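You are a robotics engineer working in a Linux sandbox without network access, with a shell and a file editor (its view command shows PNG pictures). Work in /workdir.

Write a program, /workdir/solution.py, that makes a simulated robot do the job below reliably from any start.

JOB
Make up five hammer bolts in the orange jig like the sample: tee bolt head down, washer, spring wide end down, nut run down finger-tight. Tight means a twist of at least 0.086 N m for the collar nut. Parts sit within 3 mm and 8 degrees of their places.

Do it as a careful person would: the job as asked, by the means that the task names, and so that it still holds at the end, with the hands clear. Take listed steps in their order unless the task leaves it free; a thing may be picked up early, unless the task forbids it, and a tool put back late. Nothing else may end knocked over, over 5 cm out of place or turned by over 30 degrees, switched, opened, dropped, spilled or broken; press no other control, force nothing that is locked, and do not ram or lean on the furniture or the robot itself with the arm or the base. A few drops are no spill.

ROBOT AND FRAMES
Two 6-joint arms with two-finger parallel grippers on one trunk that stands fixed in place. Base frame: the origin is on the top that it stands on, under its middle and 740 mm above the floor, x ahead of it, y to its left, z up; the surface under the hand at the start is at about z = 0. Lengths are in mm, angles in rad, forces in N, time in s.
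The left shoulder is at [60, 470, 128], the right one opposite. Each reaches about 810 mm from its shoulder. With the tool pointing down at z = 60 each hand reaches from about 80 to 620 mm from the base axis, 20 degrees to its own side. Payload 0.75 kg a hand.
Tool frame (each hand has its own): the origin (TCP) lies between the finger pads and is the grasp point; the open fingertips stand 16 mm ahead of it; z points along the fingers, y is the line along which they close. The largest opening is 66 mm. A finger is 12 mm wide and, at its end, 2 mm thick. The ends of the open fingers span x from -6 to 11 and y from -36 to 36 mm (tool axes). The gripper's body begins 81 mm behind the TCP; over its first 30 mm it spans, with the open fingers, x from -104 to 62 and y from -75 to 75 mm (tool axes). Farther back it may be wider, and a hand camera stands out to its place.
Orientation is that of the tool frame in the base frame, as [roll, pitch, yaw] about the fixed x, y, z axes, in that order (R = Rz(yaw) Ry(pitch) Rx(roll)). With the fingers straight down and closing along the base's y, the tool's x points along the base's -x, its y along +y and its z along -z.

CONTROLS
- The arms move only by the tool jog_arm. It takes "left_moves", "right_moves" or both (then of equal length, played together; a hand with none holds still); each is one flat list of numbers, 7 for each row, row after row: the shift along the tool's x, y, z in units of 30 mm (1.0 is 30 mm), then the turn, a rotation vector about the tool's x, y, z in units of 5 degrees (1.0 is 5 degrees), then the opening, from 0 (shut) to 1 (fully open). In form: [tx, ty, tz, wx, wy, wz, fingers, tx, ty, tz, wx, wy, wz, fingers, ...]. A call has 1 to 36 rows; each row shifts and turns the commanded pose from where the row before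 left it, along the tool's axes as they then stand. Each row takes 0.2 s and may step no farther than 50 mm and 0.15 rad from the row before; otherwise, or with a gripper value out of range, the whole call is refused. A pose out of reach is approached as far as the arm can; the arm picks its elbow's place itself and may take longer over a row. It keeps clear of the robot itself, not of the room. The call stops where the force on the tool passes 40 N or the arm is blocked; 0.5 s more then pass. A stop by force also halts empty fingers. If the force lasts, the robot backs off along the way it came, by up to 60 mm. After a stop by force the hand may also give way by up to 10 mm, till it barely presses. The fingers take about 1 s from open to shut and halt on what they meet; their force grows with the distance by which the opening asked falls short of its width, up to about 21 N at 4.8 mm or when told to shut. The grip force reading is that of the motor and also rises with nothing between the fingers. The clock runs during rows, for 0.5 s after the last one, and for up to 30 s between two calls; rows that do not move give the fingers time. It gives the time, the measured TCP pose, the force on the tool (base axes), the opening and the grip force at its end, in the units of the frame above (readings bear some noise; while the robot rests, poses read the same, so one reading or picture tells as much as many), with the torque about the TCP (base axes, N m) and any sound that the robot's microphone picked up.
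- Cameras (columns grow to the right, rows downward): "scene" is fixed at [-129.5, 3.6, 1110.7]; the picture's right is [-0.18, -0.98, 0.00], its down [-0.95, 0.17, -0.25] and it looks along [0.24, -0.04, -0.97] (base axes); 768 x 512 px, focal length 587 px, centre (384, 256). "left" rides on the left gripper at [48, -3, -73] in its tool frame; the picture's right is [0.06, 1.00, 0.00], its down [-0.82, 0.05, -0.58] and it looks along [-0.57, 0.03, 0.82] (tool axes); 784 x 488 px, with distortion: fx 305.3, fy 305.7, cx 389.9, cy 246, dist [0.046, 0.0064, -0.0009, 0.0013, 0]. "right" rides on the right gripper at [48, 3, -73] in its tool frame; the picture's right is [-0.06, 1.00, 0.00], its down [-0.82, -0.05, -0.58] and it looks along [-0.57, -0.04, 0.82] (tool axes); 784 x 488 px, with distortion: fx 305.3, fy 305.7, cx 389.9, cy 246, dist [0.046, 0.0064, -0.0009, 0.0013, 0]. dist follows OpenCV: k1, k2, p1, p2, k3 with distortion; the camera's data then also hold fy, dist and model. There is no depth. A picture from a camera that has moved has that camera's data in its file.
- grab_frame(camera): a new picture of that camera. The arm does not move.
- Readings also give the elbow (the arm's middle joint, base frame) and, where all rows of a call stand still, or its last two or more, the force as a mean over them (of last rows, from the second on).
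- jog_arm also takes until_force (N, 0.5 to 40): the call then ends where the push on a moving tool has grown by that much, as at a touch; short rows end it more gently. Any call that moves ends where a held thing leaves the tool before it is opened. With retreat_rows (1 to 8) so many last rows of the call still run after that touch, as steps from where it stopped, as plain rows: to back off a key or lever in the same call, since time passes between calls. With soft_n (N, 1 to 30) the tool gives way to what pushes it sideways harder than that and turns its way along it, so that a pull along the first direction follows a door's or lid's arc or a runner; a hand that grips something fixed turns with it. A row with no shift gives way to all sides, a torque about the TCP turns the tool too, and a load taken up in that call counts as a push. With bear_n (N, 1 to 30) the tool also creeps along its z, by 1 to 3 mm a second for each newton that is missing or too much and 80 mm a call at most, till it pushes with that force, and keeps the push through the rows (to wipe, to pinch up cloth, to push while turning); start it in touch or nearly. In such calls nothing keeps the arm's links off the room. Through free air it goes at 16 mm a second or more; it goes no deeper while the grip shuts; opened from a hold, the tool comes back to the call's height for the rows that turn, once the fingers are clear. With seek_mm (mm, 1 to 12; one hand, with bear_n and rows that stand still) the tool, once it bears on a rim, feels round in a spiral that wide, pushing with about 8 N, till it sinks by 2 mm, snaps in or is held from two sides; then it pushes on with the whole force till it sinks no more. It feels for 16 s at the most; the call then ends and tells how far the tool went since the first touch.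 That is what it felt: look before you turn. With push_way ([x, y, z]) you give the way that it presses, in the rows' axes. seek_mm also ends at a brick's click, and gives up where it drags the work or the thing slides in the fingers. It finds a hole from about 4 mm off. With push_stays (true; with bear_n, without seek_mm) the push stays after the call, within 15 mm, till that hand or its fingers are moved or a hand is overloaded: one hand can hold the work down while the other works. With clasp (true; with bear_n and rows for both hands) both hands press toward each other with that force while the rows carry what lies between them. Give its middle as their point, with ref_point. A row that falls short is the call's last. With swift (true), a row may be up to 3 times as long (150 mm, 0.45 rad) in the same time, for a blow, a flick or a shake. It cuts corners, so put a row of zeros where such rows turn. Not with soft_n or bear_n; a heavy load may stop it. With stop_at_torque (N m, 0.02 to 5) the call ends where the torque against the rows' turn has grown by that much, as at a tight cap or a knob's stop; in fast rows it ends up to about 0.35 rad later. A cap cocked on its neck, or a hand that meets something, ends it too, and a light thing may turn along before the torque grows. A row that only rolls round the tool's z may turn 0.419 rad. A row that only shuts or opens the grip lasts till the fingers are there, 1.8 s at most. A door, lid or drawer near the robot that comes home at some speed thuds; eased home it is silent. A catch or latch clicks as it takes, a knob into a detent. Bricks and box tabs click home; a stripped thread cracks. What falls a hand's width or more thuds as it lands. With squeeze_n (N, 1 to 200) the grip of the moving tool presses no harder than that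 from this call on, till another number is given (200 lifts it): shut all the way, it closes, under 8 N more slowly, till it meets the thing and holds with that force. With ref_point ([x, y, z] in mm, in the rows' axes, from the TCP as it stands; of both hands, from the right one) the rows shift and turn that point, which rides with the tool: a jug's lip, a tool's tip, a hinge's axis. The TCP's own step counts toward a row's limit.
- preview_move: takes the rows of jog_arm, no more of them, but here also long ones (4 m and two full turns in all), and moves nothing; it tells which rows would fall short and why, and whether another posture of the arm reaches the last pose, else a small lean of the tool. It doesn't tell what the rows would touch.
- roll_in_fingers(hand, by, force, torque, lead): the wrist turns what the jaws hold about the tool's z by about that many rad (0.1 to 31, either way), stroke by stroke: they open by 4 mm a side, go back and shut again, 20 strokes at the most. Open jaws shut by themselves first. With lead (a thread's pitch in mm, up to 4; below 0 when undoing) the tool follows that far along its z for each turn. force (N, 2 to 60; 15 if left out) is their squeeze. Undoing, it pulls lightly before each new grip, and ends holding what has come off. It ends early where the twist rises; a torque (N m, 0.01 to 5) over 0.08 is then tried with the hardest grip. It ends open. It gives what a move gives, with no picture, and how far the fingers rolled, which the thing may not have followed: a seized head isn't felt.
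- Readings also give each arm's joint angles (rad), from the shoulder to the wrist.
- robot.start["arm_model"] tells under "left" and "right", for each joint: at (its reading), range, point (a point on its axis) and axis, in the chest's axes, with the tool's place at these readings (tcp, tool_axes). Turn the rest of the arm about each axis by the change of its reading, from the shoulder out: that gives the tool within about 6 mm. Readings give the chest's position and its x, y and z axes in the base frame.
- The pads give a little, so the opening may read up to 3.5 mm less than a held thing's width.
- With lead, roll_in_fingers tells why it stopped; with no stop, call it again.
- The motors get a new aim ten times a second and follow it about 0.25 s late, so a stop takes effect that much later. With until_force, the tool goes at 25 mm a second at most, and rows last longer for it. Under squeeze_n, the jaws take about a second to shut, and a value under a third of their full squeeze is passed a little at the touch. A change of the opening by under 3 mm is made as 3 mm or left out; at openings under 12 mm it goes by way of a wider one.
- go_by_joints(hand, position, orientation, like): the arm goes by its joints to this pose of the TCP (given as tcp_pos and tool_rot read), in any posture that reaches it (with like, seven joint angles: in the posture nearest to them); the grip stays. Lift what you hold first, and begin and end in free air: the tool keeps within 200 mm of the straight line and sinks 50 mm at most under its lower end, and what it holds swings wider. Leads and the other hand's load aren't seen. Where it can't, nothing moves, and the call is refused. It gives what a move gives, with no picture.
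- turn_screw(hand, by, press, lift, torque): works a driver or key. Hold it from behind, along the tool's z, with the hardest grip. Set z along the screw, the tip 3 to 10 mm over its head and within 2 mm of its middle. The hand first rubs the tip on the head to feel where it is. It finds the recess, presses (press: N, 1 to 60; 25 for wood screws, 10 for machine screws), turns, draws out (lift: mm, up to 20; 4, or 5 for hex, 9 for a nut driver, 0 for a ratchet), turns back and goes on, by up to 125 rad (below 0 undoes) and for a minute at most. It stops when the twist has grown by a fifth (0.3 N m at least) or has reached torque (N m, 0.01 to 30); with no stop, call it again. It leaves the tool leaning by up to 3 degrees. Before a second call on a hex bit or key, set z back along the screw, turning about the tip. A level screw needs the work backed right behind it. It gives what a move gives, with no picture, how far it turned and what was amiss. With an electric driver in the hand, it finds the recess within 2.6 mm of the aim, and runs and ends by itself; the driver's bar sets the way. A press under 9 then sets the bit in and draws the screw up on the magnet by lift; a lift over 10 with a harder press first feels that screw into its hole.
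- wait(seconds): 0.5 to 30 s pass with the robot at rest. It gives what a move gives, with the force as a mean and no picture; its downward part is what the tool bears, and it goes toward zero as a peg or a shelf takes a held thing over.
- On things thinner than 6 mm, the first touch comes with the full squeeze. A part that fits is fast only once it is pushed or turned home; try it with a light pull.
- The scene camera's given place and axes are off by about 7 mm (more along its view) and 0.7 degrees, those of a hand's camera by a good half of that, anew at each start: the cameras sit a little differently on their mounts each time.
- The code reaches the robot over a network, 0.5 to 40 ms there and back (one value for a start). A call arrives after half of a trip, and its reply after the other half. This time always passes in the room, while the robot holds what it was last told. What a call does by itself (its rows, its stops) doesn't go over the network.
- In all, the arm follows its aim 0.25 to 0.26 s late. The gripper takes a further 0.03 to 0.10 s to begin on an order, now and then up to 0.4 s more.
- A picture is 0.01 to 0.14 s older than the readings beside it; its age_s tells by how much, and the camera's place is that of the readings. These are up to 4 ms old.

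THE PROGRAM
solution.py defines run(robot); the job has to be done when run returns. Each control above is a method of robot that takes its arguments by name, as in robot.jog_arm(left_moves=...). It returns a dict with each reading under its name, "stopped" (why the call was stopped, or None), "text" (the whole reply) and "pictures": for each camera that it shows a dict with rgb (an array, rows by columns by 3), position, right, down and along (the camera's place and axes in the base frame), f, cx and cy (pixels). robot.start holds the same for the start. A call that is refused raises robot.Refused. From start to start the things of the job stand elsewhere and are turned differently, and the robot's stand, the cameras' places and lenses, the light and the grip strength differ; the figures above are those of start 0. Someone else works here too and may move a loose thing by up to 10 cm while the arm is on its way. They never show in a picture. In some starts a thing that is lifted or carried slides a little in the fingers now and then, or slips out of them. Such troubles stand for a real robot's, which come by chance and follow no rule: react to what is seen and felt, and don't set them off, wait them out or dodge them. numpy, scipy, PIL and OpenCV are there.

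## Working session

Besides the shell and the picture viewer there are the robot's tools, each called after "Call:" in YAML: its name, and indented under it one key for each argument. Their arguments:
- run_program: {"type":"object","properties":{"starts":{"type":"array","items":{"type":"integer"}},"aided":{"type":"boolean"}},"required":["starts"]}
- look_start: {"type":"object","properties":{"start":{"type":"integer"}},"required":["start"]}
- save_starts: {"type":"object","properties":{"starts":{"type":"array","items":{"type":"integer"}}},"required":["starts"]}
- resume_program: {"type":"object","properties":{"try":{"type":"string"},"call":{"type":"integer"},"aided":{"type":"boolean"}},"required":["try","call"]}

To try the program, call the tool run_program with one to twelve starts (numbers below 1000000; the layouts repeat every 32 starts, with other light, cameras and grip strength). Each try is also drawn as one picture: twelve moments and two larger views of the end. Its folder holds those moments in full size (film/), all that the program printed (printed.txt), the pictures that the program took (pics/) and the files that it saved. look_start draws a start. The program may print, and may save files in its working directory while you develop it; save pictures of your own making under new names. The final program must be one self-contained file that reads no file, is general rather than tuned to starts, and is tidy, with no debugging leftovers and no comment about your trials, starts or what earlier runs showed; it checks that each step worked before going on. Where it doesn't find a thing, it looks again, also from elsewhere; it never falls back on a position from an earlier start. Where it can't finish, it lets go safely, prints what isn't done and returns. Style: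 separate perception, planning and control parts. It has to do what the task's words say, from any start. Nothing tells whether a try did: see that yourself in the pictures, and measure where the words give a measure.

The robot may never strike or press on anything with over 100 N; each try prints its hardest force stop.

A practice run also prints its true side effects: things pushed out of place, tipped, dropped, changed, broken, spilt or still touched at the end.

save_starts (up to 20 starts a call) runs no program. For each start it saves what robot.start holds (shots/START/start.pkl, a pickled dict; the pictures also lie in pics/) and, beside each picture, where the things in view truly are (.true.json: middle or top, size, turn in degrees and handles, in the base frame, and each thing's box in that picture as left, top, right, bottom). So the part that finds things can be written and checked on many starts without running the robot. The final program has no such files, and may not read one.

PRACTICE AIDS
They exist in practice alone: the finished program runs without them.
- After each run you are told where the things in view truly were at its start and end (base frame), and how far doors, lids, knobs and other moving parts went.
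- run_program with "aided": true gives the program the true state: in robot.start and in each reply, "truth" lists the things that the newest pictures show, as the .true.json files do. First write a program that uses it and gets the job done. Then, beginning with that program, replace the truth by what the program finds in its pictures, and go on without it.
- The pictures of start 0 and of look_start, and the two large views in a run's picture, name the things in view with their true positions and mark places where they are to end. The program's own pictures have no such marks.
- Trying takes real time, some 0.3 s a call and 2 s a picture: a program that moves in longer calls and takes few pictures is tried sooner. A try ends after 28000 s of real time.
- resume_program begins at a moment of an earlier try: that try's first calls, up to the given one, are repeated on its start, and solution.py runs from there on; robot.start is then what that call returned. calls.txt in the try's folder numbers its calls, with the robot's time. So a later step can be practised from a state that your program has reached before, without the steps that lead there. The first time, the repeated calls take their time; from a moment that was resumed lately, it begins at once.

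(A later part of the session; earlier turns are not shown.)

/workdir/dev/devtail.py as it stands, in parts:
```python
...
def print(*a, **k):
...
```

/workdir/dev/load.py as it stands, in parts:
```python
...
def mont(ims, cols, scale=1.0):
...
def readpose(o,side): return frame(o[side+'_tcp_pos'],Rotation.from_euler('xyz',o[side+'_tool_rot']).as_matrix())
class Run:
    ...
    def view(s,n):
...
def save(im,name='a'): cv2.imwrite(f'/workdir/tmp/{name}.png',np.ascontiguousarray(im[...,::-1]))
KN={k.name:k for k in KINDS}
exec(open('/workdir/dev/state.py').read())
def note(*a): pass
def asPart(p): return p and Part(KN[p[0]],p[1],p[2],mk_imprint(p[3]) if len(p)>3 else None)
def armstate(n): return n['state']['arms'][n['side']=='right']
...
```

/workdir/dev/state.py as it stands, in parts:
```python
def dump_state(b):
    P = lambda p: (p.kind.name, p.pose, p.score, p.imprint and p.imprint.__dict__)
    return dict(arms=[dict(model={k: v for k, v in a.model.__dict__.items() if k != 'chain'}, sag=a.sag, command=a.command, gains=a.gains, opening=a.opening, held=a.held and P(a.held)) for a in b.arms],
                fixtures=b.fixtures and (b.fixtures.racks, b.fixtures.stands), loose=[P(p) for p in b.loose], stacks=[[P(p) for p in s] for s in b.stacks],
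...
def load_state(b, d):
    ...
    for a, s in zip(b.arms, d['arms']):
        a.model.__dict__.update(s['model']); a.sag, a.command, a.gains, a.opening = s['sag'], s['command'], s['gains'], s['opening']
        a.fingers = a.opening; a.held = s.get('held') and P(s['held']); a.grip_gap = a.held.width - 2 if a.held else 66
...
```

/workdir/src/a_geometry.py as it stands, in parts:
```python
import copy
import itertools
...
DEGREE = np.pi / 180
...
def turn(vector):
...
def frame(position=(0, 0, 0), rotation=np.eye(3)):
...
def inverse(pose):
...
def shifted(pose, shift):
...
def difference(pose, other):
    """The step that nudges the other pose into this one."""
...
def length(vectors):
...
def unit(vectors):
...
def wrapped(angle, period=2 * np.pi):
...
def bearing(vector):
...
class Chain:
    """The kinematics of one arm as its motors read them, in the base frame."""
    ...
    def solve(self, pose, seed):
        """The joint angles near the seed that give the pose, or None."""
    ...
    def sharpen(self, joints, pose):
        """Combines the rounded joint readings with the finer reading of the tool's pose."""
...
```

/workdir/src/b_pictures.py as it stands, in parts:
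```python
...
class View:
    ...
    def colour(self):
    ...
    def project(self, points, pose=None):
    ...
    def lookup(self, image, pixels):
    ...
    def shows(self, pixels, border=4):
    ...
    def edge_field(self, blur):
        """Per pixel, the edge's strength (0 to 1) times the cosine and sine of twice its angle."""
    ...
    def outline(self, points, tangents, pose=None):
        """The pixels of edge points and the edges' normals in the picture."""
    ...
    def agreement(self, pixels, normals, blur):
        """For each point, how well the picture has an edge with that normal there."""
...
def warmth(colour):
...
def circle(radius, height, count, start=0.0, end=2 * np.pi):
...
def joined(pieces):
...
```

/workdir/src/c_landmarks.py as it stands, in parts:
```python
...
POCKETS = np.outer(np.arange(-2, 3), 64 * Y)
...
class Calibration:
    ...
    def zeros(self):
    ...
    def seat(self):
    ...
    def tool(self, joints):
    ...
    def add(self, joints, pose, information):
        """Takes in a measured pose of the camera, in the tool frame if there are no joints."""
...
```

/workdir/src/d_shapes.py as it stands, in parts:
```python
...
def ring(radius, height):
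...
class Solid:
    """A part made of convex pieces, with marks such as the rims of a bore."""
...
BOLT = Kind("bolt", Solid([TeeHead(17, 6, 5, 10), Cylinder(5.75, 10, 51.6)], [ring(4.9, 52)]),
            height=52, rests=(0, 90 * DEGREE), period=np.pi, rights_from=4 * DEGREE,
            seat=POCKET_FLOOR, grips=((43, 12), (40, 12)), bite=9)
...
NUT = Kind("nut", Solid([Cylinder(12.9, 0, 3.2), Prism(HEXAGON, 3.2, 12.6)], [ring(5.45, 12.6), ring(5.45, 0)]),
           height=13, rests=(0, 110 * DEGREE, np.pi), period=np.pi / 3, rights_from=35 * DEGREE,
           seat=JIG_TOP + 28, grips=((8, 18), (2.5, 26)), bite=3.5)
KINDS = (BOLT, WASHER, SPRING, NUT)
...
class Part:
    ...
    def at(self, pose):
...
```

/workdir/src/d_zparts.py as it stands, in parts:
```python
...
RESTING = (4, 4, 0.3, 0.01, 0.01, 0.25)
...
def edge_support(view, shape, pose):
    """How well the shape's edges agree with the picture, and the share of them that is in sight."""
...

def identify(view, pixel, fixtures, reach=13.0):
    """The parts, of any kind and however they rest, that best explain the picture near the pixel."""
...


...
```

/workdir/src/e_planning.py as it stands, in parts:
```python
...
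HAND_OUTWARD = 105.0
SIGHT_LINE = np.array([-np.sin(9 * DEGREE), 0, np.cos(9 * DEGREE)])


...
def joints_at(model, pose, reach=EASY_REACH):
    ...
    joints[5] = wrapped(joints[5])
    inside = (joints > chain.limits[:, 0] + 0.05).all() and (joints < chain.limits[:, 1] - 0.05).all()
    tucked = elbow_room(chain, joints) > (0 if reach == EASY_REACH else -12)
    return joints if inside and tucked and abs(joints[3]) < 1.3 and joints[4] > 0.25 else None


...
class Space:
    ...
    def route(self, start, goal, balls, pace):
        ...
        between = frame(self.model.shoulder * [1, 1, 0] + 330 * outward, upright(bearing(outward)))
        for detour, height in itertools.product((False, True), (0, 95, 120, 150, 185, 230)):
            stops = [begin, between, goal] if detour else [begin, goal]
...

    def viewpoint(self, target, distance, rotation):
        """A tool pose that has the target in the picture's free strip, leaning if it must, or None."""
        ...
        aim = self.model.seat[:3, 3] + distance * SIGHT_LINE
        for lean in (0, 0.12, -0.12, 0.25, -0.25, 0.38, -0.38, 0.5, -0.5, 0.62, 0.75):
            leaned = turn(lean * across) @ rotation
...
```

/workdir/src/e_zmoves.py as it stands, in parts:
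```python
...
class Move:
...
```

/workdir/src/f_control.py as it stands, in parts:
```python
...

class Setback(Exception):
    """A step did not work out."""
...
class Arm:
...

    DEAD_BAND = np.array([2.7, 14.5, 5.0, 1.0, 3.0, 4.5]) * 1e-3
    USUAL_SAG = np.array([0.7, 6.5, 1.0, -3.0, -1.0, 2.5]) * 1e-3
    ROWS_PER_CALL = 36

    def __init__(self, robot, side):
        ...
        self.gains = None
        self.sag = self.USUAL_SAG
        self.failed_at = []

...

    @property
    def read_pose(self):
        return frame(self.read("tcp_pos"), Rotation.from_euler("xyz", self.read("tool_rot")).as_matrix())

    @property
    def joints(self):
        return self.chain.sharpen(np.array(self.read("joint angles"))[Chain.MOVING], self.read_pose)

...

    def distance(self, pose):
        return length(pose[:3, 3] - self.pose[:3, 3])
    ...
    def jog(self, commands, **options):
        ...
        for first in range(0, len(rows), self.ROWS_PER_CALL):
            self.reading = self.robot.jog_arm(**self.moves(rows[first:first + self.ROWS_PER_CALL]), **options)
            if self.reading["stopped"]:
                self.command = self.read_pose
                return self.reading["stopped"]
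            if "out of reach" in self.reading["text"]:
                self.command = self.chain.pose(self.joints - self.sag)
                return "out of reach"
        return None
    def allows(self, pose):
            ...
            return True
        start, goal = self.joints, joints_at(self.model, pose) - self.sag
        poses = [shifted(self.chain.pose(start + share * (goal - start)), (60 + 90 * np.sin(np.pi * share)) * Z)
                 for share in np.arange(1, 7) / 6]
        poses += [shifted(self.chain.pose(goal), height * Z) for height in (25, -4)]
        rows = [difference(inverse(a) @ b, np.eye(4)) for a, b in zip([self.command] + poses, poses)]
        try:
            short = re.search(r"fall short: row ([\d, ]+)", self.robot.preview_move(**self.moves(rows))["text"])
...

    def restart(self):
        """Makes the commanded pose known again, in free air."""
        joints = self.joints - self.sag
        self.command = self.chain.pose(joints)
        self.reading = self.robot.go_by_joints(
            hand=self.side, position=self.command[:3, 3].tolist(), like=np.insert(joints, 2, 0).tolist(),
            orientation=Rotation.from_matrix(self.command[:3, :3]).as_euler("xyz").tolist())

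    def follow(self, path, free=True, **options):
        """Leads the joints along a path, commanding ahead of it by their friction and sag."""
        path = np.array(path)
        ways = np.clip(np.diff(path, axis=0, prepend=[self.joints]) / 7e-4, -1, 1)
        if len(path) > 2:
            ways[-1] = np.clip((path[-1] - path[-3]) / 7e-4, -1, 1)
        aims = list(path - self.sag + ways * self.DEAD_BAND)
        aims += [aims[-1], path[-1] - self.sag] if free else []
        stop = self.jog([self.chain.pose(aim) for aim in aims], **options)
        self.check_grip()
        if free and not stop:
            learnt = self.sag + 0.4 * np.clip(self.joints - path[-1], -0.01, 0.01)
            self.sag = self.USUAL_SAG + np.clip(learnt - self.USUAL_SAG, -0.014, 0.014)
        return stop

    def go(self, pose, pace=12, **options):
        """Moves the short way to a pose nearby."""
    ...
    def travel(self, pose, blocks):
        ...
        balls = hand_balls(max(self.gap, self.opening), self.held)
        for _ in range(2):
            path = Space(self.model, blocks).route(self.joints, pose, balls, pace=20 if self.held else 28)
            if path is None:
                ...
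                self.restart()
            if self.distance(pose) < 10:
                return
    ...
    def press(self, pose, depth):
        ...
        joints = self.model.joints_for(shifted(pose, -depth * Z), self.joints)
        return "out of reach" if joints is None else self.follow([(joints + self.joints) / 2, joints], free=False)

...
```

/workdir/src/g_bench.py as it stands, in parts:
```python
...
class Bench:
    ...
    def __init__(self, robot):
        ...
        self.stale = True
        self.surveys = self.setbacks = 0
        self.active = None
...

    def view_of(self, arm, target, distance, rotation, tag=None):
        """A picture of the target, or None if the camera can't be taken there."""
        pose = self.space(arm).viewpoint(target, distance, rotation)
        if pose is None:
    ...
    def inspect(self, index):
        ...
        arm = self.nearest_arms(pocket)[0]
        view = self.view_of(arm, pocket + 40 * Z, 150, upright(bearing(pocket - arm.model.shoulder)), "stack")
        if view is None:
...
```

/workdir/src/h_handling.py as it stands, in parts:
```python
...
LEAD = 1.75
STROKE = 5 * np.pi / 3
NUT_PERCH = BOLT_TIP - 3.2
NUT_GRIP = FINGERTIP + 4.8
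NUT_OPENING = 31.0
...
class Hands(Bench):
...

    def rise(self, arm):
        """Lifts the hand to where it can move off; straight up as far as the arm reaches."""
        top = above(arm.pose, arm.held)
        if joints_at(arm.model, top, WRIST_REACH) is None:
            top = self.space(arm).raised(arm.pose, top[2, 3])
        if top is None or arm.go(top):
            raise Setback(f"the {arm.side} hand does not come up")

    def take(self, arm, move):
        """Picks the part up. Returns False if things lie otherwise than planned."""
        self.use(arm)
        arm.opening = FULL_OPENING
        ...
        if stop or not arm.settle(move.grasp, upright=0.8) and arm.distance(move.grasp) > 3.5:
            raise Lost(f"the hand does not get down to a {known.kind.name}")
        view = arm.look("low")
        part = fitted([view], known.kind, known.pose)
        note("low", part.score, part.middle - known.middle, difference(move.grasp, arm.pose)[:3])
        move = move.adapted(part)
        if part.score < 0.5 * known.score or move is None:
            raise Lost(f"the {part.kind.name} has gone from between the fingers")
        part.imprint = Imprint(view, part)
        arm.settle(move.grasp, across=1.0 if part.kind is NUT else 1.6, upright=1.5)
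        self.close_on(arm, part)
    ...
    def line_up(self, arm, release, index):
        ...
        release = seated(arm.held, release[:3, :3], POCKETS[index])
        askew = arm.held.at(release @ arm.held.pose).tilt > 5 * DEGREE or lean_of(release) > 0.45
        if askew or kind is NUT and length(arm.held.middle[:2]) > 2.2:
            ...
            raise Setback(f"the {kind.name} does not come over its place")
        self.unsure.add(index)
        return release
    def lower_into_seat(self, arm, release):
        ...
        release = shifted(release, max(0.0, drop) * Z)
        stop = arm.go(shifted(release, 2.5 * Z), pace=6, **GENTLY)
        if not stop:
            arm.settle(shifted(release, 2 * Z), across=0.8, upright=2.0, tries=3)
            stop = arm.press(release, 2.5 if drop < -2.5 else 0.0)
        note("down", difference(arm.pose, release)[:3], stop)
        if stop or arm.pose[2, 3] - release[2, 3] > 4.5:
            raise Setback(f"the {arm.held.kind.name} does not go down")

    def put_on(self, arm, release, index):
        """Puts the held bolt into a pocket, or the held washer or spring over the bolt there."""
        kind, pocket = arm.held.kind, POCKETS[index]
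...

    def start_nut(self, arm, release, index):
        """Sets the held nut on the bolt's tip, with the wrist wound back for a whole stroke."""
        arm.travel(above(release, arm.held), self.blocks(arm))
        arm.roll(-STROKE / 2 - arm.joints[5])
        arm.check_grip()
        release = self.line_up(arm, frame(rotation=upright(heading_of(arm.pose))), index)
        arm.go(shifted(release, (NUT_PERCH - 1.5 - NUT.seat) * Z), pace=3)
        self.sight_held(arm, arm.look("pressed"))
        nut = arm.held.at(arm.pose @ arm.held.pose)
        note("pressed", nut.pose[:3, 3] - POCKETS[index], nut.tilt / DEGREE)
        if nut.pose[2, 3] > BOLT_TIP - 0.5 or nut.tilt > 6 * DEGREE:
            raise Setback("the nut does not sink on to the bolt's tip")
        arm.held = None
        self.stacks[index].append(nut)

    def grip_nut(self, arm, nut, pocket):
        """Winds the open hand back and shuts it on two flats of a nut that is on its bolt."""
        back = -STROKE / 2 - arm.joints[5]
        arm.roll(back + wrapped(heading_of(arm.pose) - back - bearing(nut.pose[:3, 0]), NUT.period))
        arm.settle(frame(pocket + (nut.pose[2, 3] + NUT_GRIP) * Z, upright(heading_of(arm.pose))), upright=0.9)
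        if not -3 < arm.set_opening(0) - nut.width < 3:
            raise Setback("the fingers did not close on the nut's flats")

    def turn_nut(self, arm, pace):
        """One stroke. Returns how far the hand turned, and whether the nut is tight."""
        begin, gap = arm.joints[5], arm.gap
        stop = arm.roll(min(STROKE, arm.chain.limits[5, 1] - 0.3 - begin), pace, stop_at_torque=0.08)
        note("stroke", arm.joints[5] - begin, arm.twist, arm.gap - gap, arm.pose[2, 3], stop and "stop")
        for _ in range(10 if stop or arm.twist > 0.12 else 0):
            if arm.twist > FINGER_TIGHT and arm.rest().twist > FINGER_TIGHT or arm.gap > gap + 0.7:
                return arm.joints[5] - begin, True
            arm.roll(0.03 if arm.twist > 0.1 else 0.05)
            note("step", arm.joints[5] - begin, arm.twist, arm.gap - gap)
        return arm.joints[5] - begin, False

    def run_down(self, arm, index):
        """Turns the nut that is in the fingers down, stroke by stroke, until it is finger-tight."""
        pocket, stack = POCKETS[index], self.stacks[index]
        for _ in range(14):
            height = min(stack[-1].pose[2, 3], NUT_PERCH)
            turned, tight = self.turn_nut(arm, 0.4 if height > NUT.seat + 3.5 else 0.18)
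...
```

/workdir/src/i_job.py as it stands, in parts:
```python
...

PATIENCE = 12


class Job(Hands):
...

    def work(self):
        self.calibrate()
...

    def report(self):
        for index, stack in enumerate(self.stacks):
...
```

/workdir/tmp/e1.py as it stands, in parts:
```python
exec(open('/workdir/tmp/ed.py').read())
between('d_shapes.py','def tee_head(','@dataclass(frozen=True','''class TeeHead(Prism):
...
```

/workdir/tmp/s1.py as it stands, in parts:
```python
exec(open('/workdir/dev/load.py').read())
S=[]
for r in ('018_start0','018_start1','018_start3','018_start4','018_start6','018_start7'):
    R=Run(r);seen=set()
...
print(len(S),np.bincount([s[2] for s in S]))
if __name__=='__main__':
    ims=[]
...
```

View /workdir/tmp/a.png

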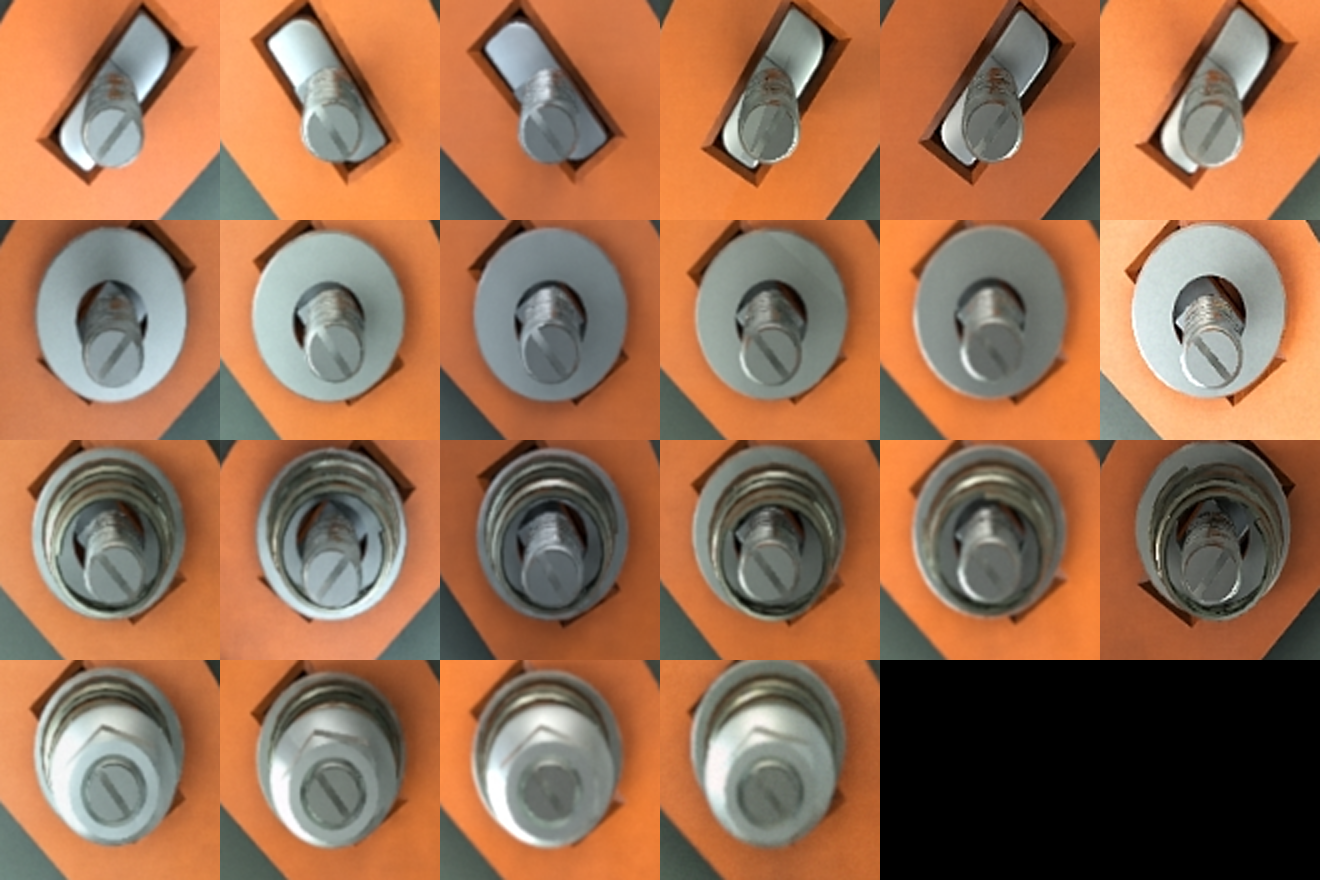

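```bash
cd /workdir; cat > tmp/s2.py <<'E'
exec(open('/workdir/tmp/s1.py').read().split("if __name__")[0])
for r in ('018_start0','018_start1','018_start3','018_start6','018_start7'):
    R=Run(r)
    for n in R.notes:
        if n['tag']=='stack' and r[-1] in '03' and n['call']>900: S.append((R.view(n),4,5,r,n['call']))
# empty pockets next to a first bolt
for v,i,k,r,c in list(S):
    if k==1:
        R=Run(r);n=[n for n in R.notes if n['call']==c][0]
        for j in (i-1,i+1):
            if 0<=j<5 and not n['state']['stacks'][j]: S.append((v,j,0,r,c))
def disc(r0,r1,z): return np.vstack([circle(r,z,36)[0] for r in np.linspace(r0,r1,5)])
F={}
for v,i,k,r,c in S:
    P=POCKETS[i]
    grey=lambda pts:(v.lookup(warmth(v.colour),v.project(P+pts))<0.13).mean()
    fb=grey(disc(0.5,3.5,66))
    a=disc(11,15,28);fw=grey(a[abs(a[:,0])>10])
    pts,tan=joined([circle(r,30,36) for r in np.linspace(11.5,14.5,7)]);px,nr=v.outline(P+pts,tan);fs=v.agreement(px,nr,.6).mean()
    nut=find_stacked(v,NUT,P,NUT.seat+np.arange(0,11,2.5))
    hexa=Solid([NUT.shape.pieces[1]],[ring(5.45,12.6)])
    e1=edge_support(v,hexa,nut.pose)[0];e2=edge_support(v,hexa,nut.pose@frame(rotation=turn(np.pi/6*Z)))[0]
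    pts,tan=joined([circle(r,nut.pose[2,3]+12.6,36) for r in np.linspace(6.8,8,3)]);px,nr=v.outline(P+pts,tan);ft=length(v.lookup(v.edge_field(.6),px)).mean()
    lum=lambda pts:v.lookup(v.colour[...,1],v.project(P+pts))
    L=lum(disc(7,11,56));fl=np.percentile(L,15)/np.percentile(L,60)
    F.setdefault(k,[]).append([fb,fw,fs,nut.score,e1-e2,ft,fl])
for k in sorted(F):
    A=np.array(F[k]);print(k,len(A),'min',A.min(0),'max',A.max(0))
E
python3 tmp/s2.py
```

```text
76 [ 0 22 19 24 11]
0 16 min [ 0.    0.   -0.15  0.   -0.    0.15  0.21] max [0.93 0.19 0.04 0.   0.03 0.38 0.96]
1 22 min [ 1.    0.   -0.01  0.11  0.03  0.46  0.42] max [1.   0.14 0.11 0.22 0.29 0.65 0.54]
2 19 min [ 1.    1.    0.03  0.31 -0.01  0.37  0.45] max [1.   1.   0.1  0.4  0.16 0.53 0.75]
3 24 min [ 1.    1.    0.46  0.45 -0.01  0.64  0.45] max [1.   1.   0.62 0.57 0.14 0.76 0.7 ]
4 11 min [1.   0.99 0.37 0.54 0.01 0.35 0.71] max [1.   1.   0.46 0.61 0.21 0.68 0.85]
5 2 min [1.   1.   0.43 0.58 0.16 0.33 0.62] max [1.   1.   0.43 0.58 0.22 0.45 0.7 ]
```

```bash
cd /workdir; cat > tmp/s3.py <<'E'
exec(open('/workdir/dev/load.py').read())
import random;random.seed(1)
C=[]
for r in ('018_start0','018_start1','018_start3','018_start4','018_start6','018_start7'):
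    R=Run(r)
    for n in R.notes:
        st=n['state']['stacks']
        if n['tag'] in ('stack','pressed'): continue
        for i,P in enumerate(POCKETS):
            k=len(st[i]);d=P+50*Z-n['pose'][:3,3];ob=np.arctan2(length(d[:2]),-d[2])/DEGREE
            if k>=3 and 38<ob<58 and length(d)<230 and abs(d[0])>0.55*length(d[:2]) and i not in n['state']['more']['unsure'] and not (k==4 and i not in n['state']['more']['tight']): C.append((R,n,i,k,ob))
random.shuffle(C);O=[]
for R,n,i,k,ob in C:
    if sum(o[2]==k for o in O)>=30: continue
    v=R.view(n);px=v.project(POCKETS[i]+np.vstack([circle(20,28,12)[0],circle(15,72,12)[0]]))
    if v.shows(px).all(): O.append((v,i,k,ob))
print(np.bincount([o[2] for o in O]))
F={};ims=[]
for v,i,k,ob in O:
    P=POCKETS[i];nut=find_stacked(v,NUT,P,NUT.seat+np.arange(0,11,2.5))
    e=edge_support(v,NUT.shape,nut.pose)[0]
    F.setdefault(k,[]).append([nut.score,e,length((nut.pose[:3,3]-P)[:2]),nut.pose[2,3]])
    if len(F[k])<=12:
        p=v.project(P+48*Z).astype(int);h=int(32*305/length(P+48*Z-v.eye));ims.append((k,cv2.resize(v.rgb[max(0,p[1]-h):p[1]+h,max(0,p[0]-h):p[0]+h],(200,200),interpolation=cv2.INTER_CUBIC)))
for k in sorted(F):
    A=np.array(F[k]);print(k,len(A),'min',A.min(0),'med',np.median(A,0),'max',A.max(0))
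save(mont([i for k,i in sorted(ims,key=lambda x:x[0])],6))
E
python3 tmp/s3.py
```

```text
[0 0 0 3 1]
3 3 min [ 0.18  0.14  0.57 47.93] med [ 0.19  0.14  3.52 50.77] max [ 0.22  0.16  6.58 52.67]
4 1 min [ 0.59  0.59  2.16 51.27] med [ 0.59  0.59  2.16 51.27] max [ 0.59  0.59  2.16 51.27]
```

```bash
cd /workdir; grep -A3 -B6 "nut has slid" runs/018_start4/notes.txt; python3 tmp/lg.py 018_start4 506 511 q t| cut -c1-290; python3 tmp/lg.py 018_start6 126 133 q t| cut -c1-290; python3 tmp/lg.py 018_start6 168 171 q | cut -c1-200; python3 tmp/lg.py 018_start6 357 367 q | cut -c1-200;  grep -B7 "washer does not come" runs/018_start6/notes.txt | grep DIRECT
```

```text
651 step 1.49 0.27 0.10
654 nut 0.54 [0.2 -0.2 -0.5] 0.00 1.47 2.73 True
657 DIRECT nut right [102.3 -303.1 6.2] 1 0.00
659 loose nut 0.79 [-0.2 0.0 -0.0] -0.51 0.75
667 low 0.83 [-0.1 0.2 -0.5] [-1.3 -1.2 -0.7]
678 held 0.57 [-0.0 -0.0 0.4 -0.2 1.8 -1.2]
678 PRINT Setback: the nut has slid in the fingers.
684 held 0.64 [-0.3 -0.1 0.3 0.3 -1.3 1.4]
689 loose nut 0.75 [0.1 -0.2 -0.6] 0.08 0.14
689 DIRECT nut left [-199.7 98.9 6.6] 4 0.00
506 jog r 36 d [ 454.7 -133.5  -93.7] op 66 pos [ 293.2 -463.5  126.5] F [9. 1. 1.] gap 65.9 q [-0.01 -0.43  2.34  0.05  1.13 -1.56]  right joints allow a turn about the tool's z of: [4.538, -1.396]
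507 jog r 12 d [32.2 55.3 22.7] op 66 pos [ 237.7 -495.    98.7] F [ 3. -0.  2.] gap 65.9 q [-0.2  -0.57  2.54  0.06  1.1  -1.83]  right joints allow a turn about the tool's z of: [4.887, -1.222]
508 look right
509 jog r 11 d [ 2.7  8.2 68.6] op 46 pos [ 235.1 -493.8   38.7] F [ 1. -1.  7.] gap 46.1 q [-0.19 -0.43  2.68  0.07  0.83 -1.83]  right hand out of reach, approached as far as the arm can: row 8 (row 8: the arm would meet the robot's body; short by 3.0 mm and 0.0 rad) right joints allow a
510 jog r 9 d [ -3.5  -5.7 -55.7] op 46 pos [ 231.5 -490.8   89.9] F [-2.  0. -2.] gap 46.1 q [-0.18 -0.57  2.57  0.05  1.09 -1.79]  right joints allow a turn about the tool's z of: [4.712, -1.222]
511 go_ r 1 d [0. 0. 0.] op 0 pos [ 231.3 -489.6   88.5] F [ 3. -1.  4.] gap 46.1 q [-0.18 -0.57  2.57  0.06  1.08 -1.79] 
126 look left
127 jog l 6 d [  3.2  -0.7 -27.2] op 26 pos [312.3  42.3  81.8] F [ 3. -5. -1.] gap 26.2 q [ 1.04  0.68  1.05 -0.01  1.59  0.03]  left joints allow a turn about the tool's z of: [2.967, -2.967]
128 jog l 6 d [-15.6   0.3 -19.2] op 66 pos [323.7  26.9 100.1] F [ 5. -9.  1.] gap 66.0 q [ 1.04  0.62  1.07 -0.01  1.47  0.01]  left joints allow a turn about the tool's z of: [2.967, -2.967]
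129 go_ l 1 d [0. 0. 0.] op 0 pos [323.3  27.9  97.3] F [ 6. -9.  4.] gap 66.0 q [ 1.04  0.62  1.08 -0.01  1.47  0.01] 
130 jog l 3 d [  0.7  -1.6 -11.5] op 66 pos [320.4  27.7  99.7] F [  8. -14.   1.] gap 66.0 q [ 1.04  0.61  1.09 -0.01  1.47  0.02]  left joints allow a turn about the tool's z of: [2.967, -2.967]
131 go_ l 1 d [0. 0. 0.] op 0 pos [320.3  28.   99.5] F [ 0. -0.  0.] gap 66.0 q [ 1.04  0.61  1.09 -0.01  1.47  0.02] 
132 jog l 5 d [  0.8   0.2 -19.8] op 66 pos [318.6  31.2 109.3] F [ 1. -1. -3.] gap 66.0 q [ 1.04  0.61  1.06 -0.01  1.52  0.02]  left joints allow a turn about the tool's z of: [2.967, -2.967]
133 go_ l 1 d [0. 0. 0.] op 0 pos [318.6  31.1 108.9] F [  5. -10.   4.] gap 66.0 q [ 1.04  0.61  1.06 -0.01  1.52  0.02] 
168 jog l 2 d [0. 0. 0.] op 0 pos [ 95.8 314.9  48.7] F [-1. -4.  0.] gap 10.2 q [ 1.38 -0.11  2.43 -0.03  1.27 -0.  ] 
169 jog l 11 d [ 33.5   0.7 -70.9] op 0 pos [ 94.4 318.2 125.4] F [-1.  2. -4.] gap 10.2 q [ 1.38 -0.29  2.3  -0.02  1.58 -0.  ] 
170 jog l 5 d [ 10.2  -0.1 -16.1] op 0 pos [ 93.7 319.9 144.7] F [-0.  1. -5.] gap 10.2 q [ 1.38 -0.32  2.26 -0.02  1.66 -0.  ] 
171 go_ l 1 d [0. 0. 0.] op 0 pos [ 93.9 319.9 144.8] F [-1. -2. -2.] gap 10.2 q [ 1.38 -0.32  2.26 -0.02  1.66 -0.  ] 
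357 jog l 20 d [-174.9 -177.5   -4.6] op 0 pos [307.9 -20.7  94.8] F [-10.  18.  -5.] gap 34.2 q [1.1  0.76 0.84 0.   1.54 0.07] 
358 look left
359 jog l 4 d [-2.   1.4 13.4] op 0 pos [312.3 -20.6  80.7] F [-3.  4. -1.] gap 34.2 q [1.1  0.77 0.88 0.   1.49 0.06] 
360 jog l 3 d [-0.1 -0.2  0.2] op 0 pos [312.1 -20.9  81. ] F [-1.  2.  0.] gap 34.2 q [ 1.1   0.77  0.87 -0.    1.49  0.06] 
361 jog l 3 d [ 0.4 -0.   0.9] op 0 pos [311.9 -20.6  77.5] F [-4.  8. -3.] gap 34.2 q [ 1.1   0.78  0.86 -0.    1.5   0.06] 
362 jog l 3 d [-0.2 -0.1 -1.4] op 0 pos [312.3 -21.2  76.3] F [  8. -15.   3.] gap 34.2 q [ 1.1   0.78  0.87 -0.    1.49  0.06] 
363 jog l 3 d [ 0.6 -0.  -1.2] op 0 pos [311.7 -20.3  77. ] F [-1.  3. -1.] gap 34.2 q [ 1.1   0.78  0.87 -0.    1.5   0.06] 
364 jog l 3 d [ 0.  -0.  -1.1] op 0 pos [312.2 -21.7  77.2] F [ 2. -5. -1.] gap 34.2 q [1.1  0.78 0.87 0.   1.49 0.06] 
365 jog l 3 d [ 0.5  0.  -1. ] op 0 pos [311.4 -20.4  76.8] F [  7. -15.   2.] gap 34.2 q [1.1  0.78 0.87 0.   1.5  0.06] 
366 jog l 3 d [ 0.2  0.1 -0.5] op 0 pos [312.  -19.8  75.6] F [-0.  0. -3.] gap 34.2 q [ 1.1   0.78  0.87 -0.    1.5   0.06] 
367 jog l 3 d [ 0.5 -0.2 -0. ] op 0 pos [312.4 -19.6  78. ] F [  5. -11.   2.] gap 34.2 q [ 1.1   0.78  0.87 -0.    1.5   0.06] 
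347 DIRECT washer left [40.0 244.6 19.9] 2 0.00
```

```bash
cd /workdir; cat > tmp/f1.py <<'E'
exec(open('/workdir/dev/load.py').read())
rows=[]
for r in ('018_start0','018_start1','018_start3','018_start4','018_start6','018_start7'):
    R=Run(r);N={n['call']:n for n in R.notes}
    ch={s:Chain(R.start['arm_model'][s],R.start['chest position']) for s in ('left','right')}
    cmd={};q={}
    for i,(nm,k,o) in enumerate(R.log,1):
        if i in N:
            cmd[N[i]['side']]=armstate(N[i])['command']
        if nm=='go_by_joints': cmd[k['hand']]=frame(k['position'],Rotation.from_euler('xyz',k['orientation']).as_matrix())
        if nm not in('jog_arm','go_by_joints'): continue
        s=k.get('hand') or ('left' if 'left_moves' in k else 'right')
        q1=ch[s].sharpen(np.array(o[s+'_joint angles'])[Chain.MOVING],readpose(o,s));q0=q.get(s);q[s]=q1
        if nm!='jog_arm' or s not in cmd: continue
        P=[cmd[s]]
        for m in np.reshape(k[s+'_moves'],(-1,7)): P.append(P[-1]@frame(m[:3]*30,turn(m[3:6]*5*DEGREE)))
        cmd[s]=P[-1]
        if o['stopped'] or 'out of reach' in o['text']: cmd.pop(s);continue
        if len(P)>=4 and q0 is not None and length(difference(P[-2],P[-3]))<1e-3 and length(difference(P[-1],P[-2]))>1e-3:
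            e,f=ch[s].solve(P[-2],q1),ch[s].solve(P[-1],q1)
            if e is None or f is None: continue
            pose=ch[s].pose(q1);d=pose[:3,3]-ch[s].shoulder
            rows.append(np.r_[int(r[-1]),s=='left',len(P)-1,length(d[:2]),pose[2,3],q0,q1,e,f])
A=np.array(rows);np.save('/workdir/tmp/lag.npy',A);print(A.shape)
q0,q1,e,f=A[:,5:11],A[:,11:17],A[:,17:23],A[:,23:29]
for j in range(6):
    w=(e-f)[:,j]/Arm.DEAD_BAND[j];mv=(q1-q0)[:,j]
    for sg in (1,-1):
        out=[]
        for lo,hi in ((100,300),(300,420),(420,500),(500,540),(540,620)):
            m=(sg*w>.9)&(sg*mv>.003)&(A[:,3]>lo)&(A[:,3]<hi)&(A[:,4]>60)
            L=(q1-e)[m,j]*1e3;out.append(f'{np.median(L):6.1f}±{1.48*np.median(abs(L-np.median(L))):.1f}({m.sum()})')
        print(j,sg,*out)
for st in (0,1,3,4,6,7):
  for side in (0,1):
    out=[]
    for j in (1,2):
      w=(e-f)[:,j]/Arm.DEAD_BAND[j];mv=(q1-q0)[:,j]
      for sg in (1,-1):
        m=(sg*w>.9)&(sg*mv>.003)&(A[:,3]>420)&(A[:,4]>60)&(A[:,0]==st)&(A[:,1]==side);out.append(np.median((q1-e)[m,j])*1e3)
    print(st,side,np.array(out))
E
python3 tmp/f1.py
```

```text
(2915, 29)
0 1   -1.1±4.2(59)   -2.6±2.4(52)   -2.4±2.0(152)   -1.9±1.8(51)   -2.1±1.5(32)
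0 -1    3.8±3.8(165)    2.8±3.2(139)    2.8±2.1(185)    2.5±1.3(31)    2.9±2.5(9)
1 1   -1.9±3.3(73)    0.6±3.7(124)    2.1±4.4(358)    3.3±5.5(61)    3.9±4.9(66)
1 -1   23.1±4.9(203)   33.6±5.3(165)   42.2±4.8(156)   46.1±5.4(50)   46.6±5.7(29)
2 1   -1.0±4.1(171)   -0.4±5.1(160)   -1.3±4.7(190)   -0.8±7.2(64)    3.9±6.3(50)
2 -1   14.7±4.0(107)   14.9±5.4(151)   14.3±7.0(359)   13.2±8.0(99)   16.5±8.8(102)
3 1   -3.0±2.2(82)   -1.9±2.9(91)   -1.8±2.6(107)   -0.4±1.7(30)   -1.0±2.4(28)
3 -1    0.8±2.1(72)    0.3±3.1(62)    0.9±2.1(157)    0.5±1.3(34)   -0.2±2.9(29)
4 1   -3.7±3.7(153)   -3.8±3.3(130)   -3.1±4.2(328)   -2.8±4.1(100)   -3.9±5.0(106)
4 -1    2.6±4.6(77)    2.8±3.7(190)    3.5±3.9(267)    1.3±4.1(82)    1.3±6.2(62)
5 1   -3.8±4.9(101)   -2.5±4.2(111)   -3.7±3.4(216)   -4.3±3.7(77)   -2.2±2.8(70)
5 -1    4.1±4.6(138)    3.6±4.2(152)    3.5±3.3(249)    2.0±4.0(62)    3.5±2.1(67)
0 0 [ 1.33 40.24 -3.28 12.52]
0 1 [ 0.33 40.28  9.08 21.38]
1 0 [ 1.19 44.56  0.52 16.01]
1 1 [ 2.68 39.29  1.9  19.72]
3 0 [ 1.01 45.65 -3.72 11.86]
3 1 [ 2.63 43.11  0.49 15.51]
4 0 [  2.38  40.13 -10.51   8.29]
4 1 [ 4.17 42.6   1.36 15.64]
6 0 [ 4.63 45.51 -0.37 10.  ]
6 1 [ 2.52 47.54 -2.31 14.72]
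7 0 [ 1.68 39.59 -4.21 15.08]
7 1 [ 2.58 44.82  0.42 16.32]
```

```bash
cd /workdir; cat > tmp/e2.py <<'E'
exec(open('/workdir/tmp/ed.py').read())
# ---- arm
f='f_control.py'
between(f,'    DEAD_BAND = np.array','    ROWS_PER_CALL','')
sub(f,'        self.sag = self.USUAL_SAG\n','        self.trim = np.zeros(6)\n')
sub(f,'''    @property
    def gap(self):''','''    @property
    def wrist(self):
        """The last joint's angle, counted clockwise as seen from the arm."""
        return self.joints[5] * np.sign(self.chain.axes[5] @ self.chain.tool[:3, 2])

    @property
    def gap(self):''')
sub(f,'''    def distance(self, pose):''','''    def friction(self, joints):
        """How far the joints sag from their aim at rest, and how far either side of that they stick."""
        reach = length((self.chain.pose(joints)[:3, 3] - self.chain.shoulder)[:2])
        sag = np.array([0.3, 0.046 * reach, 7.0, -0.6, -0.3, 0.0]) * 1e-3
        return sag + self.trim, np.array([2.6, 5 + 0.031 * reach, 7.0, 1.2, 3.1, 3.6]) * 1e-3

    def aim_for(self, joints):
        """The commanded pose that holds the arm at these joint angles."""
        return self.chain.pose(joints - self.friction(joints)[0])

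    def distance(self, pose):''')
sub(f,'''            self.reading = self.robot.jog_arm(**self.moves(rows[first:first + self.ROWS_PER_CALL]), **options)
''','''            try:
                self.reading = self.robot.jog_arm(**self.moves(rows[first:first + self.ROWS_PER_CALL]), **options)
            except self.robot.Refused as refusal:
                self.command = self.aim_for(self.joints)
                raise Setback(f"a move was refused ({refusal})") from refusal
''')
sub(f,'self.command = self.chain.pose(self.joints - self.sag)\n                return "out of reach"','self.command = self.aim_for(self.joints)\n                return OUT_OF_REACH')
sub(f,'return "out of reach" if joints','return OUT_OF_REACH if joints')
sub(f,'if "out of reach" in','if OUT_OF_REACH in')
sub(f,'class Setback(Exception):','OUT_OF_REACH = "out of reach"\n\n\nclass Setback(Exception):')
between(f,'        start, goal = self.joints, joints_at','        rows = [difference(inverse(a)','''        start, goal = self.joints, joints_at(self.model, pose)
        poses = [shifted(self.chain.pose(start + share * (goal - start)), (60 + 90 * np.sin(np.pi * share)) * Z)
                 for share in np.arange(1, 7) / 6]
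        inward = unit((self.chain.shoulder - poses[-1][:3, 3]) * [1, 1, 0])
        poses += [shifted(self.chain.pose(goal), 4 * inward + height * Z) for height in (25, -3)]
''')
between(f,'    def restart(self):','    def go(self','''    def restart(self):
        """Makes the commanded pose known again, in free air."""
        self.command = self.aim_for(self.joints)
        with contextlib.suppress(self.robot.Refused):
            self.reading = self.robot.go_by_joints(
                hand=self.side, position=self.command[:3, 3].tolist(), like=np.insert(self.joints, 2, 0).tolist(),
                orientation=Rotation.from_matrix(self.command[:3, :3]).as_euler("xyz").tolist())

    def follow(self, path, free=True, **options):
        """Leads the joints along a path, commanding ahead of it by their friction and sag."""
        path = np.array(path)
        ways = np.clip(np.diff(path, axis=0, prepend=[self.joints]) / 7e-4, -1, 1)
        if len(path) > 2:
            ways[-1] = np.clip((path[-1] - path[-3]) / 7e-4, -1, 1)
        sags, bands = np.swapaxes([self.friction(joints) for joints in path], 0, 1)
        commands = [self.chain.pose(aim) for aim in path - sags + ways * bands]
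        commands += [commands[-1], self.aim_for(path[-1])] if free else []
        stop = self.jog(commands, **options)
        self.check_grip()
        if free and not stop:
            self.trim = np.clip(self.trim + 0.3 * np.clip(self.joints - path[-1], -0.01, 0.01), -0.014, 0.014)
        return stop

''')
sub(f,'if self.distance(pose) < 10:','if self.distance(pose) < 12:')
sub(f,'        for _ in range(2):\n            path = Space','        for _ in range(3):\n            path = Space')
sub('a_geometry.py','import copy','import contextlib\nimport copy')
sub('dev/state.py','sag=a.sag','trim=a.trim');sub('dev/state.py',"a.sag, a.command, a.gains, a.opening = s['sag'],","a.trim, a.command, a.gains, a.opening = s.get('trim', np.zeros(6)),")
# ---- planning
f='e_planning.py'
between(f,'    inside = (joints >','    return joints if inside','''    easy = reach == EASY_REACH
    inside = (abs(joints - chain.limits.mean(1)) < np.ptp(chain.limits, axis=1) / 2 - (0.1 if easy else 0)).all()
    tucked = elbow_room(chain, joints) > (0 if easy else -12)
''')
sub(f,'SIGHT_LINE = np.array([-np.sin(9 * DEGREE), 0, np.cos(9 * DEGREE)])\n','')
between(f,'    def viewpoint(','        for lean in (0, 0.12','''    def viewpoint(self, target, distance, rotation, slant):
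        """A tool pose, leaning if it must, that sees the target so far off the tool's axis, or None."""
        across = np.cross(unit((target - self.model.shoulder) * [1, 1, 0]), Z)
        aim = self.model.seat[:3, 3] + distance * turn(-slant * Y) @ Z
''')
sub(f,'(0, 95, 120, 150, 185, 230)','(0, 95, 120, 150, 185, 230, 280)')
f='g_bench.py'
sub(f,'def view_of(self, arm, target, distance, rotation, tag=None):','def view_of(self, arm, target, distance, rotation, slant=9 * DEGREE, tag=None):')
sub(f,'viewpoint(target, distance, rotation)','viewpoint(target, distance, rotation, slant)')
sub(f,'''        view = self.view_of(arm, pocket + 40 * Z, 150, upright(bearing(pocket - arm.model.shoulder)), "stack")''','''        view = self.view_of(arm, pocket + 45 * Z, 180, upright(-0.2 * arm.outward), 47 * DEGREE, tag="stack")''')
# ---- perception
f='d_zparts.py'
sub(f,'def identify(view','''def refined(view, part):
    """A part fitted anew to a very close picture, and rated by its edges alone."""
    shape = part.kind.shape
    pose = fit_shape([view], shape, part.pose, RESTING)
    if part.kind in (BOLT, NUT) and part.upright:
        spins = [pose @ frame(rotation=turn(spin * DEGREE * Z)) for spin in range(-16, 17, 2)]
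        pose = fit_shape([view], shape, max(spins, key=lambda pose: edge_support(view, shape, pose)), RESTING, (2.5, 2))
    return Part(part.kind, pose, edge_support(view, shape, pose)[0])


def identify(view''')
# ---- handling
f='h_handling.py'
between(f,'    def rise(self, arm):','    def take(self','''    def rise(self, arm):
        """Lifts the hand to where it can move off; straight up as far as the arm reaches."""
        top = above(arm.pose, arm.held)
        lift = top[2, 3] - arm.pose[2, 3]
        if joints_at(arm.model, top, WRIST_REACH) is None:
            top = self.space(arm).raised(arm.pose, top[2, 3])
        stop = arm.jog([shifted(arm.command, (lift + 10) * Z)]) if top is None else arm.go(top)
        if stop and stop != OUT_OF_REACH:
            raise Setback(f"the {arm.side} hand does not come up")

''')
sub(f,'''            raise Lost(f"the hand does not get down to a {known.kind.name}")
        view = arm.look("low")
        part = fitted([view], known.kind, known.pose)''','''            raise (Setback if stop == OUT_OF_REACH else Lost)(f"the hand does not get down to a {known.kind.name}")
        view = arm.look("low")
        part = refined(view, known)''')
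sub(f,'if part.score < 0.5 * known.score or move is None:','if part.score < 0.27 or move is None:')
sub(f,'across=1.0 if part.kind is NUT else 1.6','across=1.5')
between(f,'        askew = arm.held','        self.unsure.add(index)','''        if arm.held.at(release @ arm.held.pose).tilt > 7 * DEGREE or lean_of(release) > 0.45:
            raise Setback(f"the {kind.name} has slid in the fingers")
        entry = shifted(release, height * Z)
        arm.go(entry)
        if not (arm.settle(entry, upright=1.8) or arm.settle(entry, across=1.2, upright=2.8)):
            raise Setback(f"the {kind.name} does not come over its place")
        note("entry", difference(arm.pose, entry)[:3])
''')
between(f,'        stop = arm.go(shifted(release, 2.5 * Z), pace=6','    def put_on','''        stop = arm.go(shifted(release, 2.5 * Z), pace=6, **GENTLY)
        if not stop:
            arm.settle(shifted(release, 2 * Z), across=0.8, upright=2.0, tries=3)
        if not stop and arm.pose[2, 3] - release[2, 3] < 6:
            stop = arm.press(release, 2.5 if drop < -2.5 else 0.0)
        note("down", difference(arm.pose, release)[:3], stop)
        if stop or arm.pose[2, 3] - release[2, 3] > 4.5:
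            raise Setback(f"the {arm.held.kind.name} does not go down")

''')
between(f,'    def start_nut(',None,'''    def start_nut(self, arm, release, index):
        """Sets the held nut on the bolt's tip."""
        arm.travel(above(release, arm.held), self.blocks(arm))
        for _ in range(4):
            release = self.line_up(arm, frame(rotation=upright(heading_of(arm.pose))), index)
            arm.go(shifted(release, (NUT_PERCH - 1.5 - NUT.seat) * Z), pace=3)
            self.sight_held(arm, arm.look("pressed"))
            nut = arm.held.at(arm.pose @ arm.held.pose)
            note("pressed", nut.pose[:3, 3] - POCKETS[index], nut.tilt / DEGREE)
            if nut.pose[2, 3] < BOLT_TIP - 1.5 and length((nut.pose[:3, 3] - POCKETS[index])[:2]) < 3:
                arm.held = None
                self.stacks[index].append(nut)
                return
            arm.go(shifted(release, (BOLT_TIP + 6 - NUT.seat) * Z))
        raise Setback("the nut does not sink on to the bolt's tip")

    def return_to_nut(self, arm, index):
        """Brings the open hand round a nut that has been left loose on its bolt."""
        pocket, nut = POCKETS[index], self.stacks[index][-1]
        grasp = frame(pocket + (nut.pose[2, 3] + NUT_GRIP) * Z, upright(bearing(pocket - arm.model.shoulder)))
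        self.use(arm)
        self.unsure.add(index)
        arm.opening = NUT_OPENING + 6
        arm.travel(above(grasp), self.blocks(arm))
        if arm.go(grasp, **GENTLY):
            raise Setback("the hand does not get down to a nut on its bolt")

    def sight_nut(self, arm, index, height):
        """Opens the fingers and finds the nut between them, which should be at about that height."""
        pocket = POCKETS[index]
        arm.set_opening(NUT_OPENING)
        nut = find_stacked(arm.look("turned"), NUT, pocket, [height])
        off = nut.pose[:3, 3] - pocket
        note("nut", nut.score, off - NUT.seat * Z, height - NUT.seat, nut.tilt / DEGREE, wrapped(bearing(nut.pose[:3, 0]) - heading_of(arm.pose), NUT.period) / DEGREE)
        if nut.score < 0.3 or length(off[:2]) > 3:
            raise Lost("the nut is not seen on its bolt")
        self.stacks[index][-1] = nut
        return nut

    def grip_nut(self, arm, nut, index):
        """Winds the open hand back and shuts it on two flats of a nut; bears on one that has not taken yet."""
        back = NUT.period / 2 - WRIST_RANGE - arm.wrist
        arm.roll(back + wrapped(heading_of(arm.pose) - back - bearing(nut.pose[:3, 0]), NUT.period))
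        grasp = frame(POCKETS[index] + (nut.pose[2, 3] + NUT_GRIP) * Z, upright(heading_of(arm.pose)))
        if not (arm.settle(grasp, upright=0.9) or arm.settle(grasp, across=1.2, upright=1.6)):
            raise Setback("the hand does not come round the nut")
        if not -3 < arm.set_opening(0) - nut.width < 3:
            raise Setback("the fingers did not close on the nut's flats")
        if nut.pose[2, 3] > NUT_PERCH - 2:
            arm.press(arm.pose, 1.5)

    def turn_nut(self, arm, pace):
        """One stroke. Returns how far the hand turned, and whether the nut is tight."""
        begin, gap = arm.wrist, arm.gap
        stop = arm.roll(min(STROKE, WRIST_RANGE - 0.2 - begin), pace, stop_at_torque=0.08)
        note("stroke", arm.wrist - begin, arm.twist, arm.gap - gap, arm.pose[2, 3], stop and "stop")
        for _ in range(10 if stop or arm.twist > 0.12 else 0):
            if arm.twist > FINGER_TIGHT and arm.rest().twist > FINGER_TIGHT or arm.gap > gap + 0.7:
                return arm.wrist - begin, True
            if arm.wrist < WRIST_RANGE:
                arm.roll(0.03 if arm.twist > 0.1 else 0.05)
            note("step", arm.wrist - begin, arm.twist, arm.gap - gap)
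        return arm.wrist - begin, False

    def run_down(self, arm, index):
        """Turns the nut that is between the fingers down, stroke by stroke, until it is finger-tight."""
        nut = self.sight_nut(arm, index, min(self.stacks[index][-1].pose[2, 3], NUT_PERCH))
        height, tight = nut.pose[2, 3], False
        for _ in range(14):
            self.grip_nut(arm, nut.at(shifted(nut.pose, (height - nut.pose[2, 3]) * Z)), index)
            turned, tight = self.turn_nut(arm, 0.4 if height > NUT.seat + 3.5 else 0.18)
            height = max(NUT.seat, height - turned / (2 * np.pi) * LEAD)
            nut = self.sight_nut(arm, index, height)
            height = (height + nut.pose[2, 3]) / 2
            if tight:
                break
        if not tight or abs(nut.pose[2, 3] - NUT.seat) > 2:
            raise Setback("the nut does not run down to the spring")
        self.rise(arm)
        self.tight.add(index)
        self.unsure.discard(index)
''')
sub(f,'STROKE = 5 * np.pi / 3\n','STROKE = 5 * np.pi / 3\nWRIST_RANGE = 2.9\n')
sub(f,'NUT_PERCH = BOLT_TIP - 3.2','NUT_PERCH = BOLT_TIP - 3.8')
# ---- job
f='i_job.py'
between(f,'    def work(self):','    def report(','''    def recover(self, setback):
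        """Tells of a setback, and frees the hand; gives up if that keeps failing."""
        for _ in range(4):
            print(f"Setback: {setback}.")
            self.stale |= isinstance(setback, Lost)
            try:
                return self.free_hand()
            except Setback as another:
                setback = another
        raise setback

    def work(self):
        self.calibrate()
        fruitless, best = dict.fromkeys(KINDS, 0), 0
        for _ in range(MOST_STEPS):
            try:
                self.take_stock()
                kinds = [kind for kind in KINDS if fruitless[kind] < PATIENCE
                         and (self.wanting(kind) or kind is NUT and self.untightened())]
                if not kinds:
                    return
                fruitless[kinds[0]] += 1
                self.advance(kinds[0])
                if self.progress() > best:
                    best, fruitless[kinds[0]] = self.progress(), 0
            except Setback as setback:
                self.recover(setback)

''')
sub(f,'PATIENCE = 12\n','PATIENCE = 12\nMOST_STEPS = 120\n')
sub('g_bench.py','self.surveys = self.setbacks = 0','self.surveys = 0')
E
python3 tmp/e2.py && cat > tmp/x22.py <<'E'
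# dev: pictures of the stack after each placement
_put_on, _run_down, _survey = Hands.put_on, Hands.run_down, Bench.survey
def _stack_picture(self, index):
    arm = self.nearest_arms(POCKETS[index])[0]
    if arm is self.active:
        self.robot.tag = f"stack{index}"
        self.view_of(arm, POCKETS[index] + 45 * Z, 180, upright(-0.2 * arm.outward), 47 * DEGREE)
        self.robot.tag = None
def put_on(self, arm, release, index):
    _put_on(self, arm, release, index); _stack_picture(self, index)
def run_down(self, arm, index):
    _run_down(self, arm, index); _stack_picture(self, index)
def survey(self):
    _survey(self)
    if self.surveys == 1: _stack_picture(self, 1); _stack_picture(self, 3)
Hands.put_on, Hands.run_down, Bench.survey = put_on, run_down, survey
_recover = Job.recover
def recover(self, setback):
    self.setbacks = getattr(self, "setbacks", 0) + 1
    if self.setbacks > 9: raise Setback("dev: too many setbacks")
    return _recover(self, setback)
Job.recover = recover
E
cat > tmp/s4.py <<'E'
exec(open('/workdir/dev/load.py').read())
F={}
for r in ('018_start0','018_start1','018_start3','018_start4','018_start6','018_start7'):
    R=Run(r)
    for n in R.notes:
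        if n['tag']=='low':
            v=R.view(n);L=[asPart(p) for p in n['state']['loose']];p=min(L,key=lambda p:length(p.middle-v.tool[:3,3]))
            f=refined(v,p);g=refined(v,p.at(shifted(p.pose,45*v.tool[:3,0]*[-1,-1,0])))
            F.setdefault(p.kind.name,[]).append((f.score,g.score))
for k,a in F.items(): a=np.array(a);print(k,np.sort(a[:,0])[:5],np.median(a[:,0]),np.sort(a[:,1])[-5:])
E
python3 tmp/s4.py; grep -n "\.sag\|DEAD_BAND" src/*.py; python3 build.py tmp/x22.py
```

```text
bolt [0.46 0.47 0.51 0.51 0.54] 0.6535104287691829 [0.06 0.07 0.08 0.08 0.11]
washer [0.7  0.73 0.73 0.73 0.74] 0.7953993889671731 [0.06 0.06 0.06 0.07 0.07]
spring [0.39 0.41 0.45 0.45 0.47] 0.5422243669471445 [0.04 0.04 0.04 0.05 0.05]
nut [0.68 0.68 0.69 0.7  0.71] 0.7667214299731895 [0.   0.   0.   0.   0.03]
```

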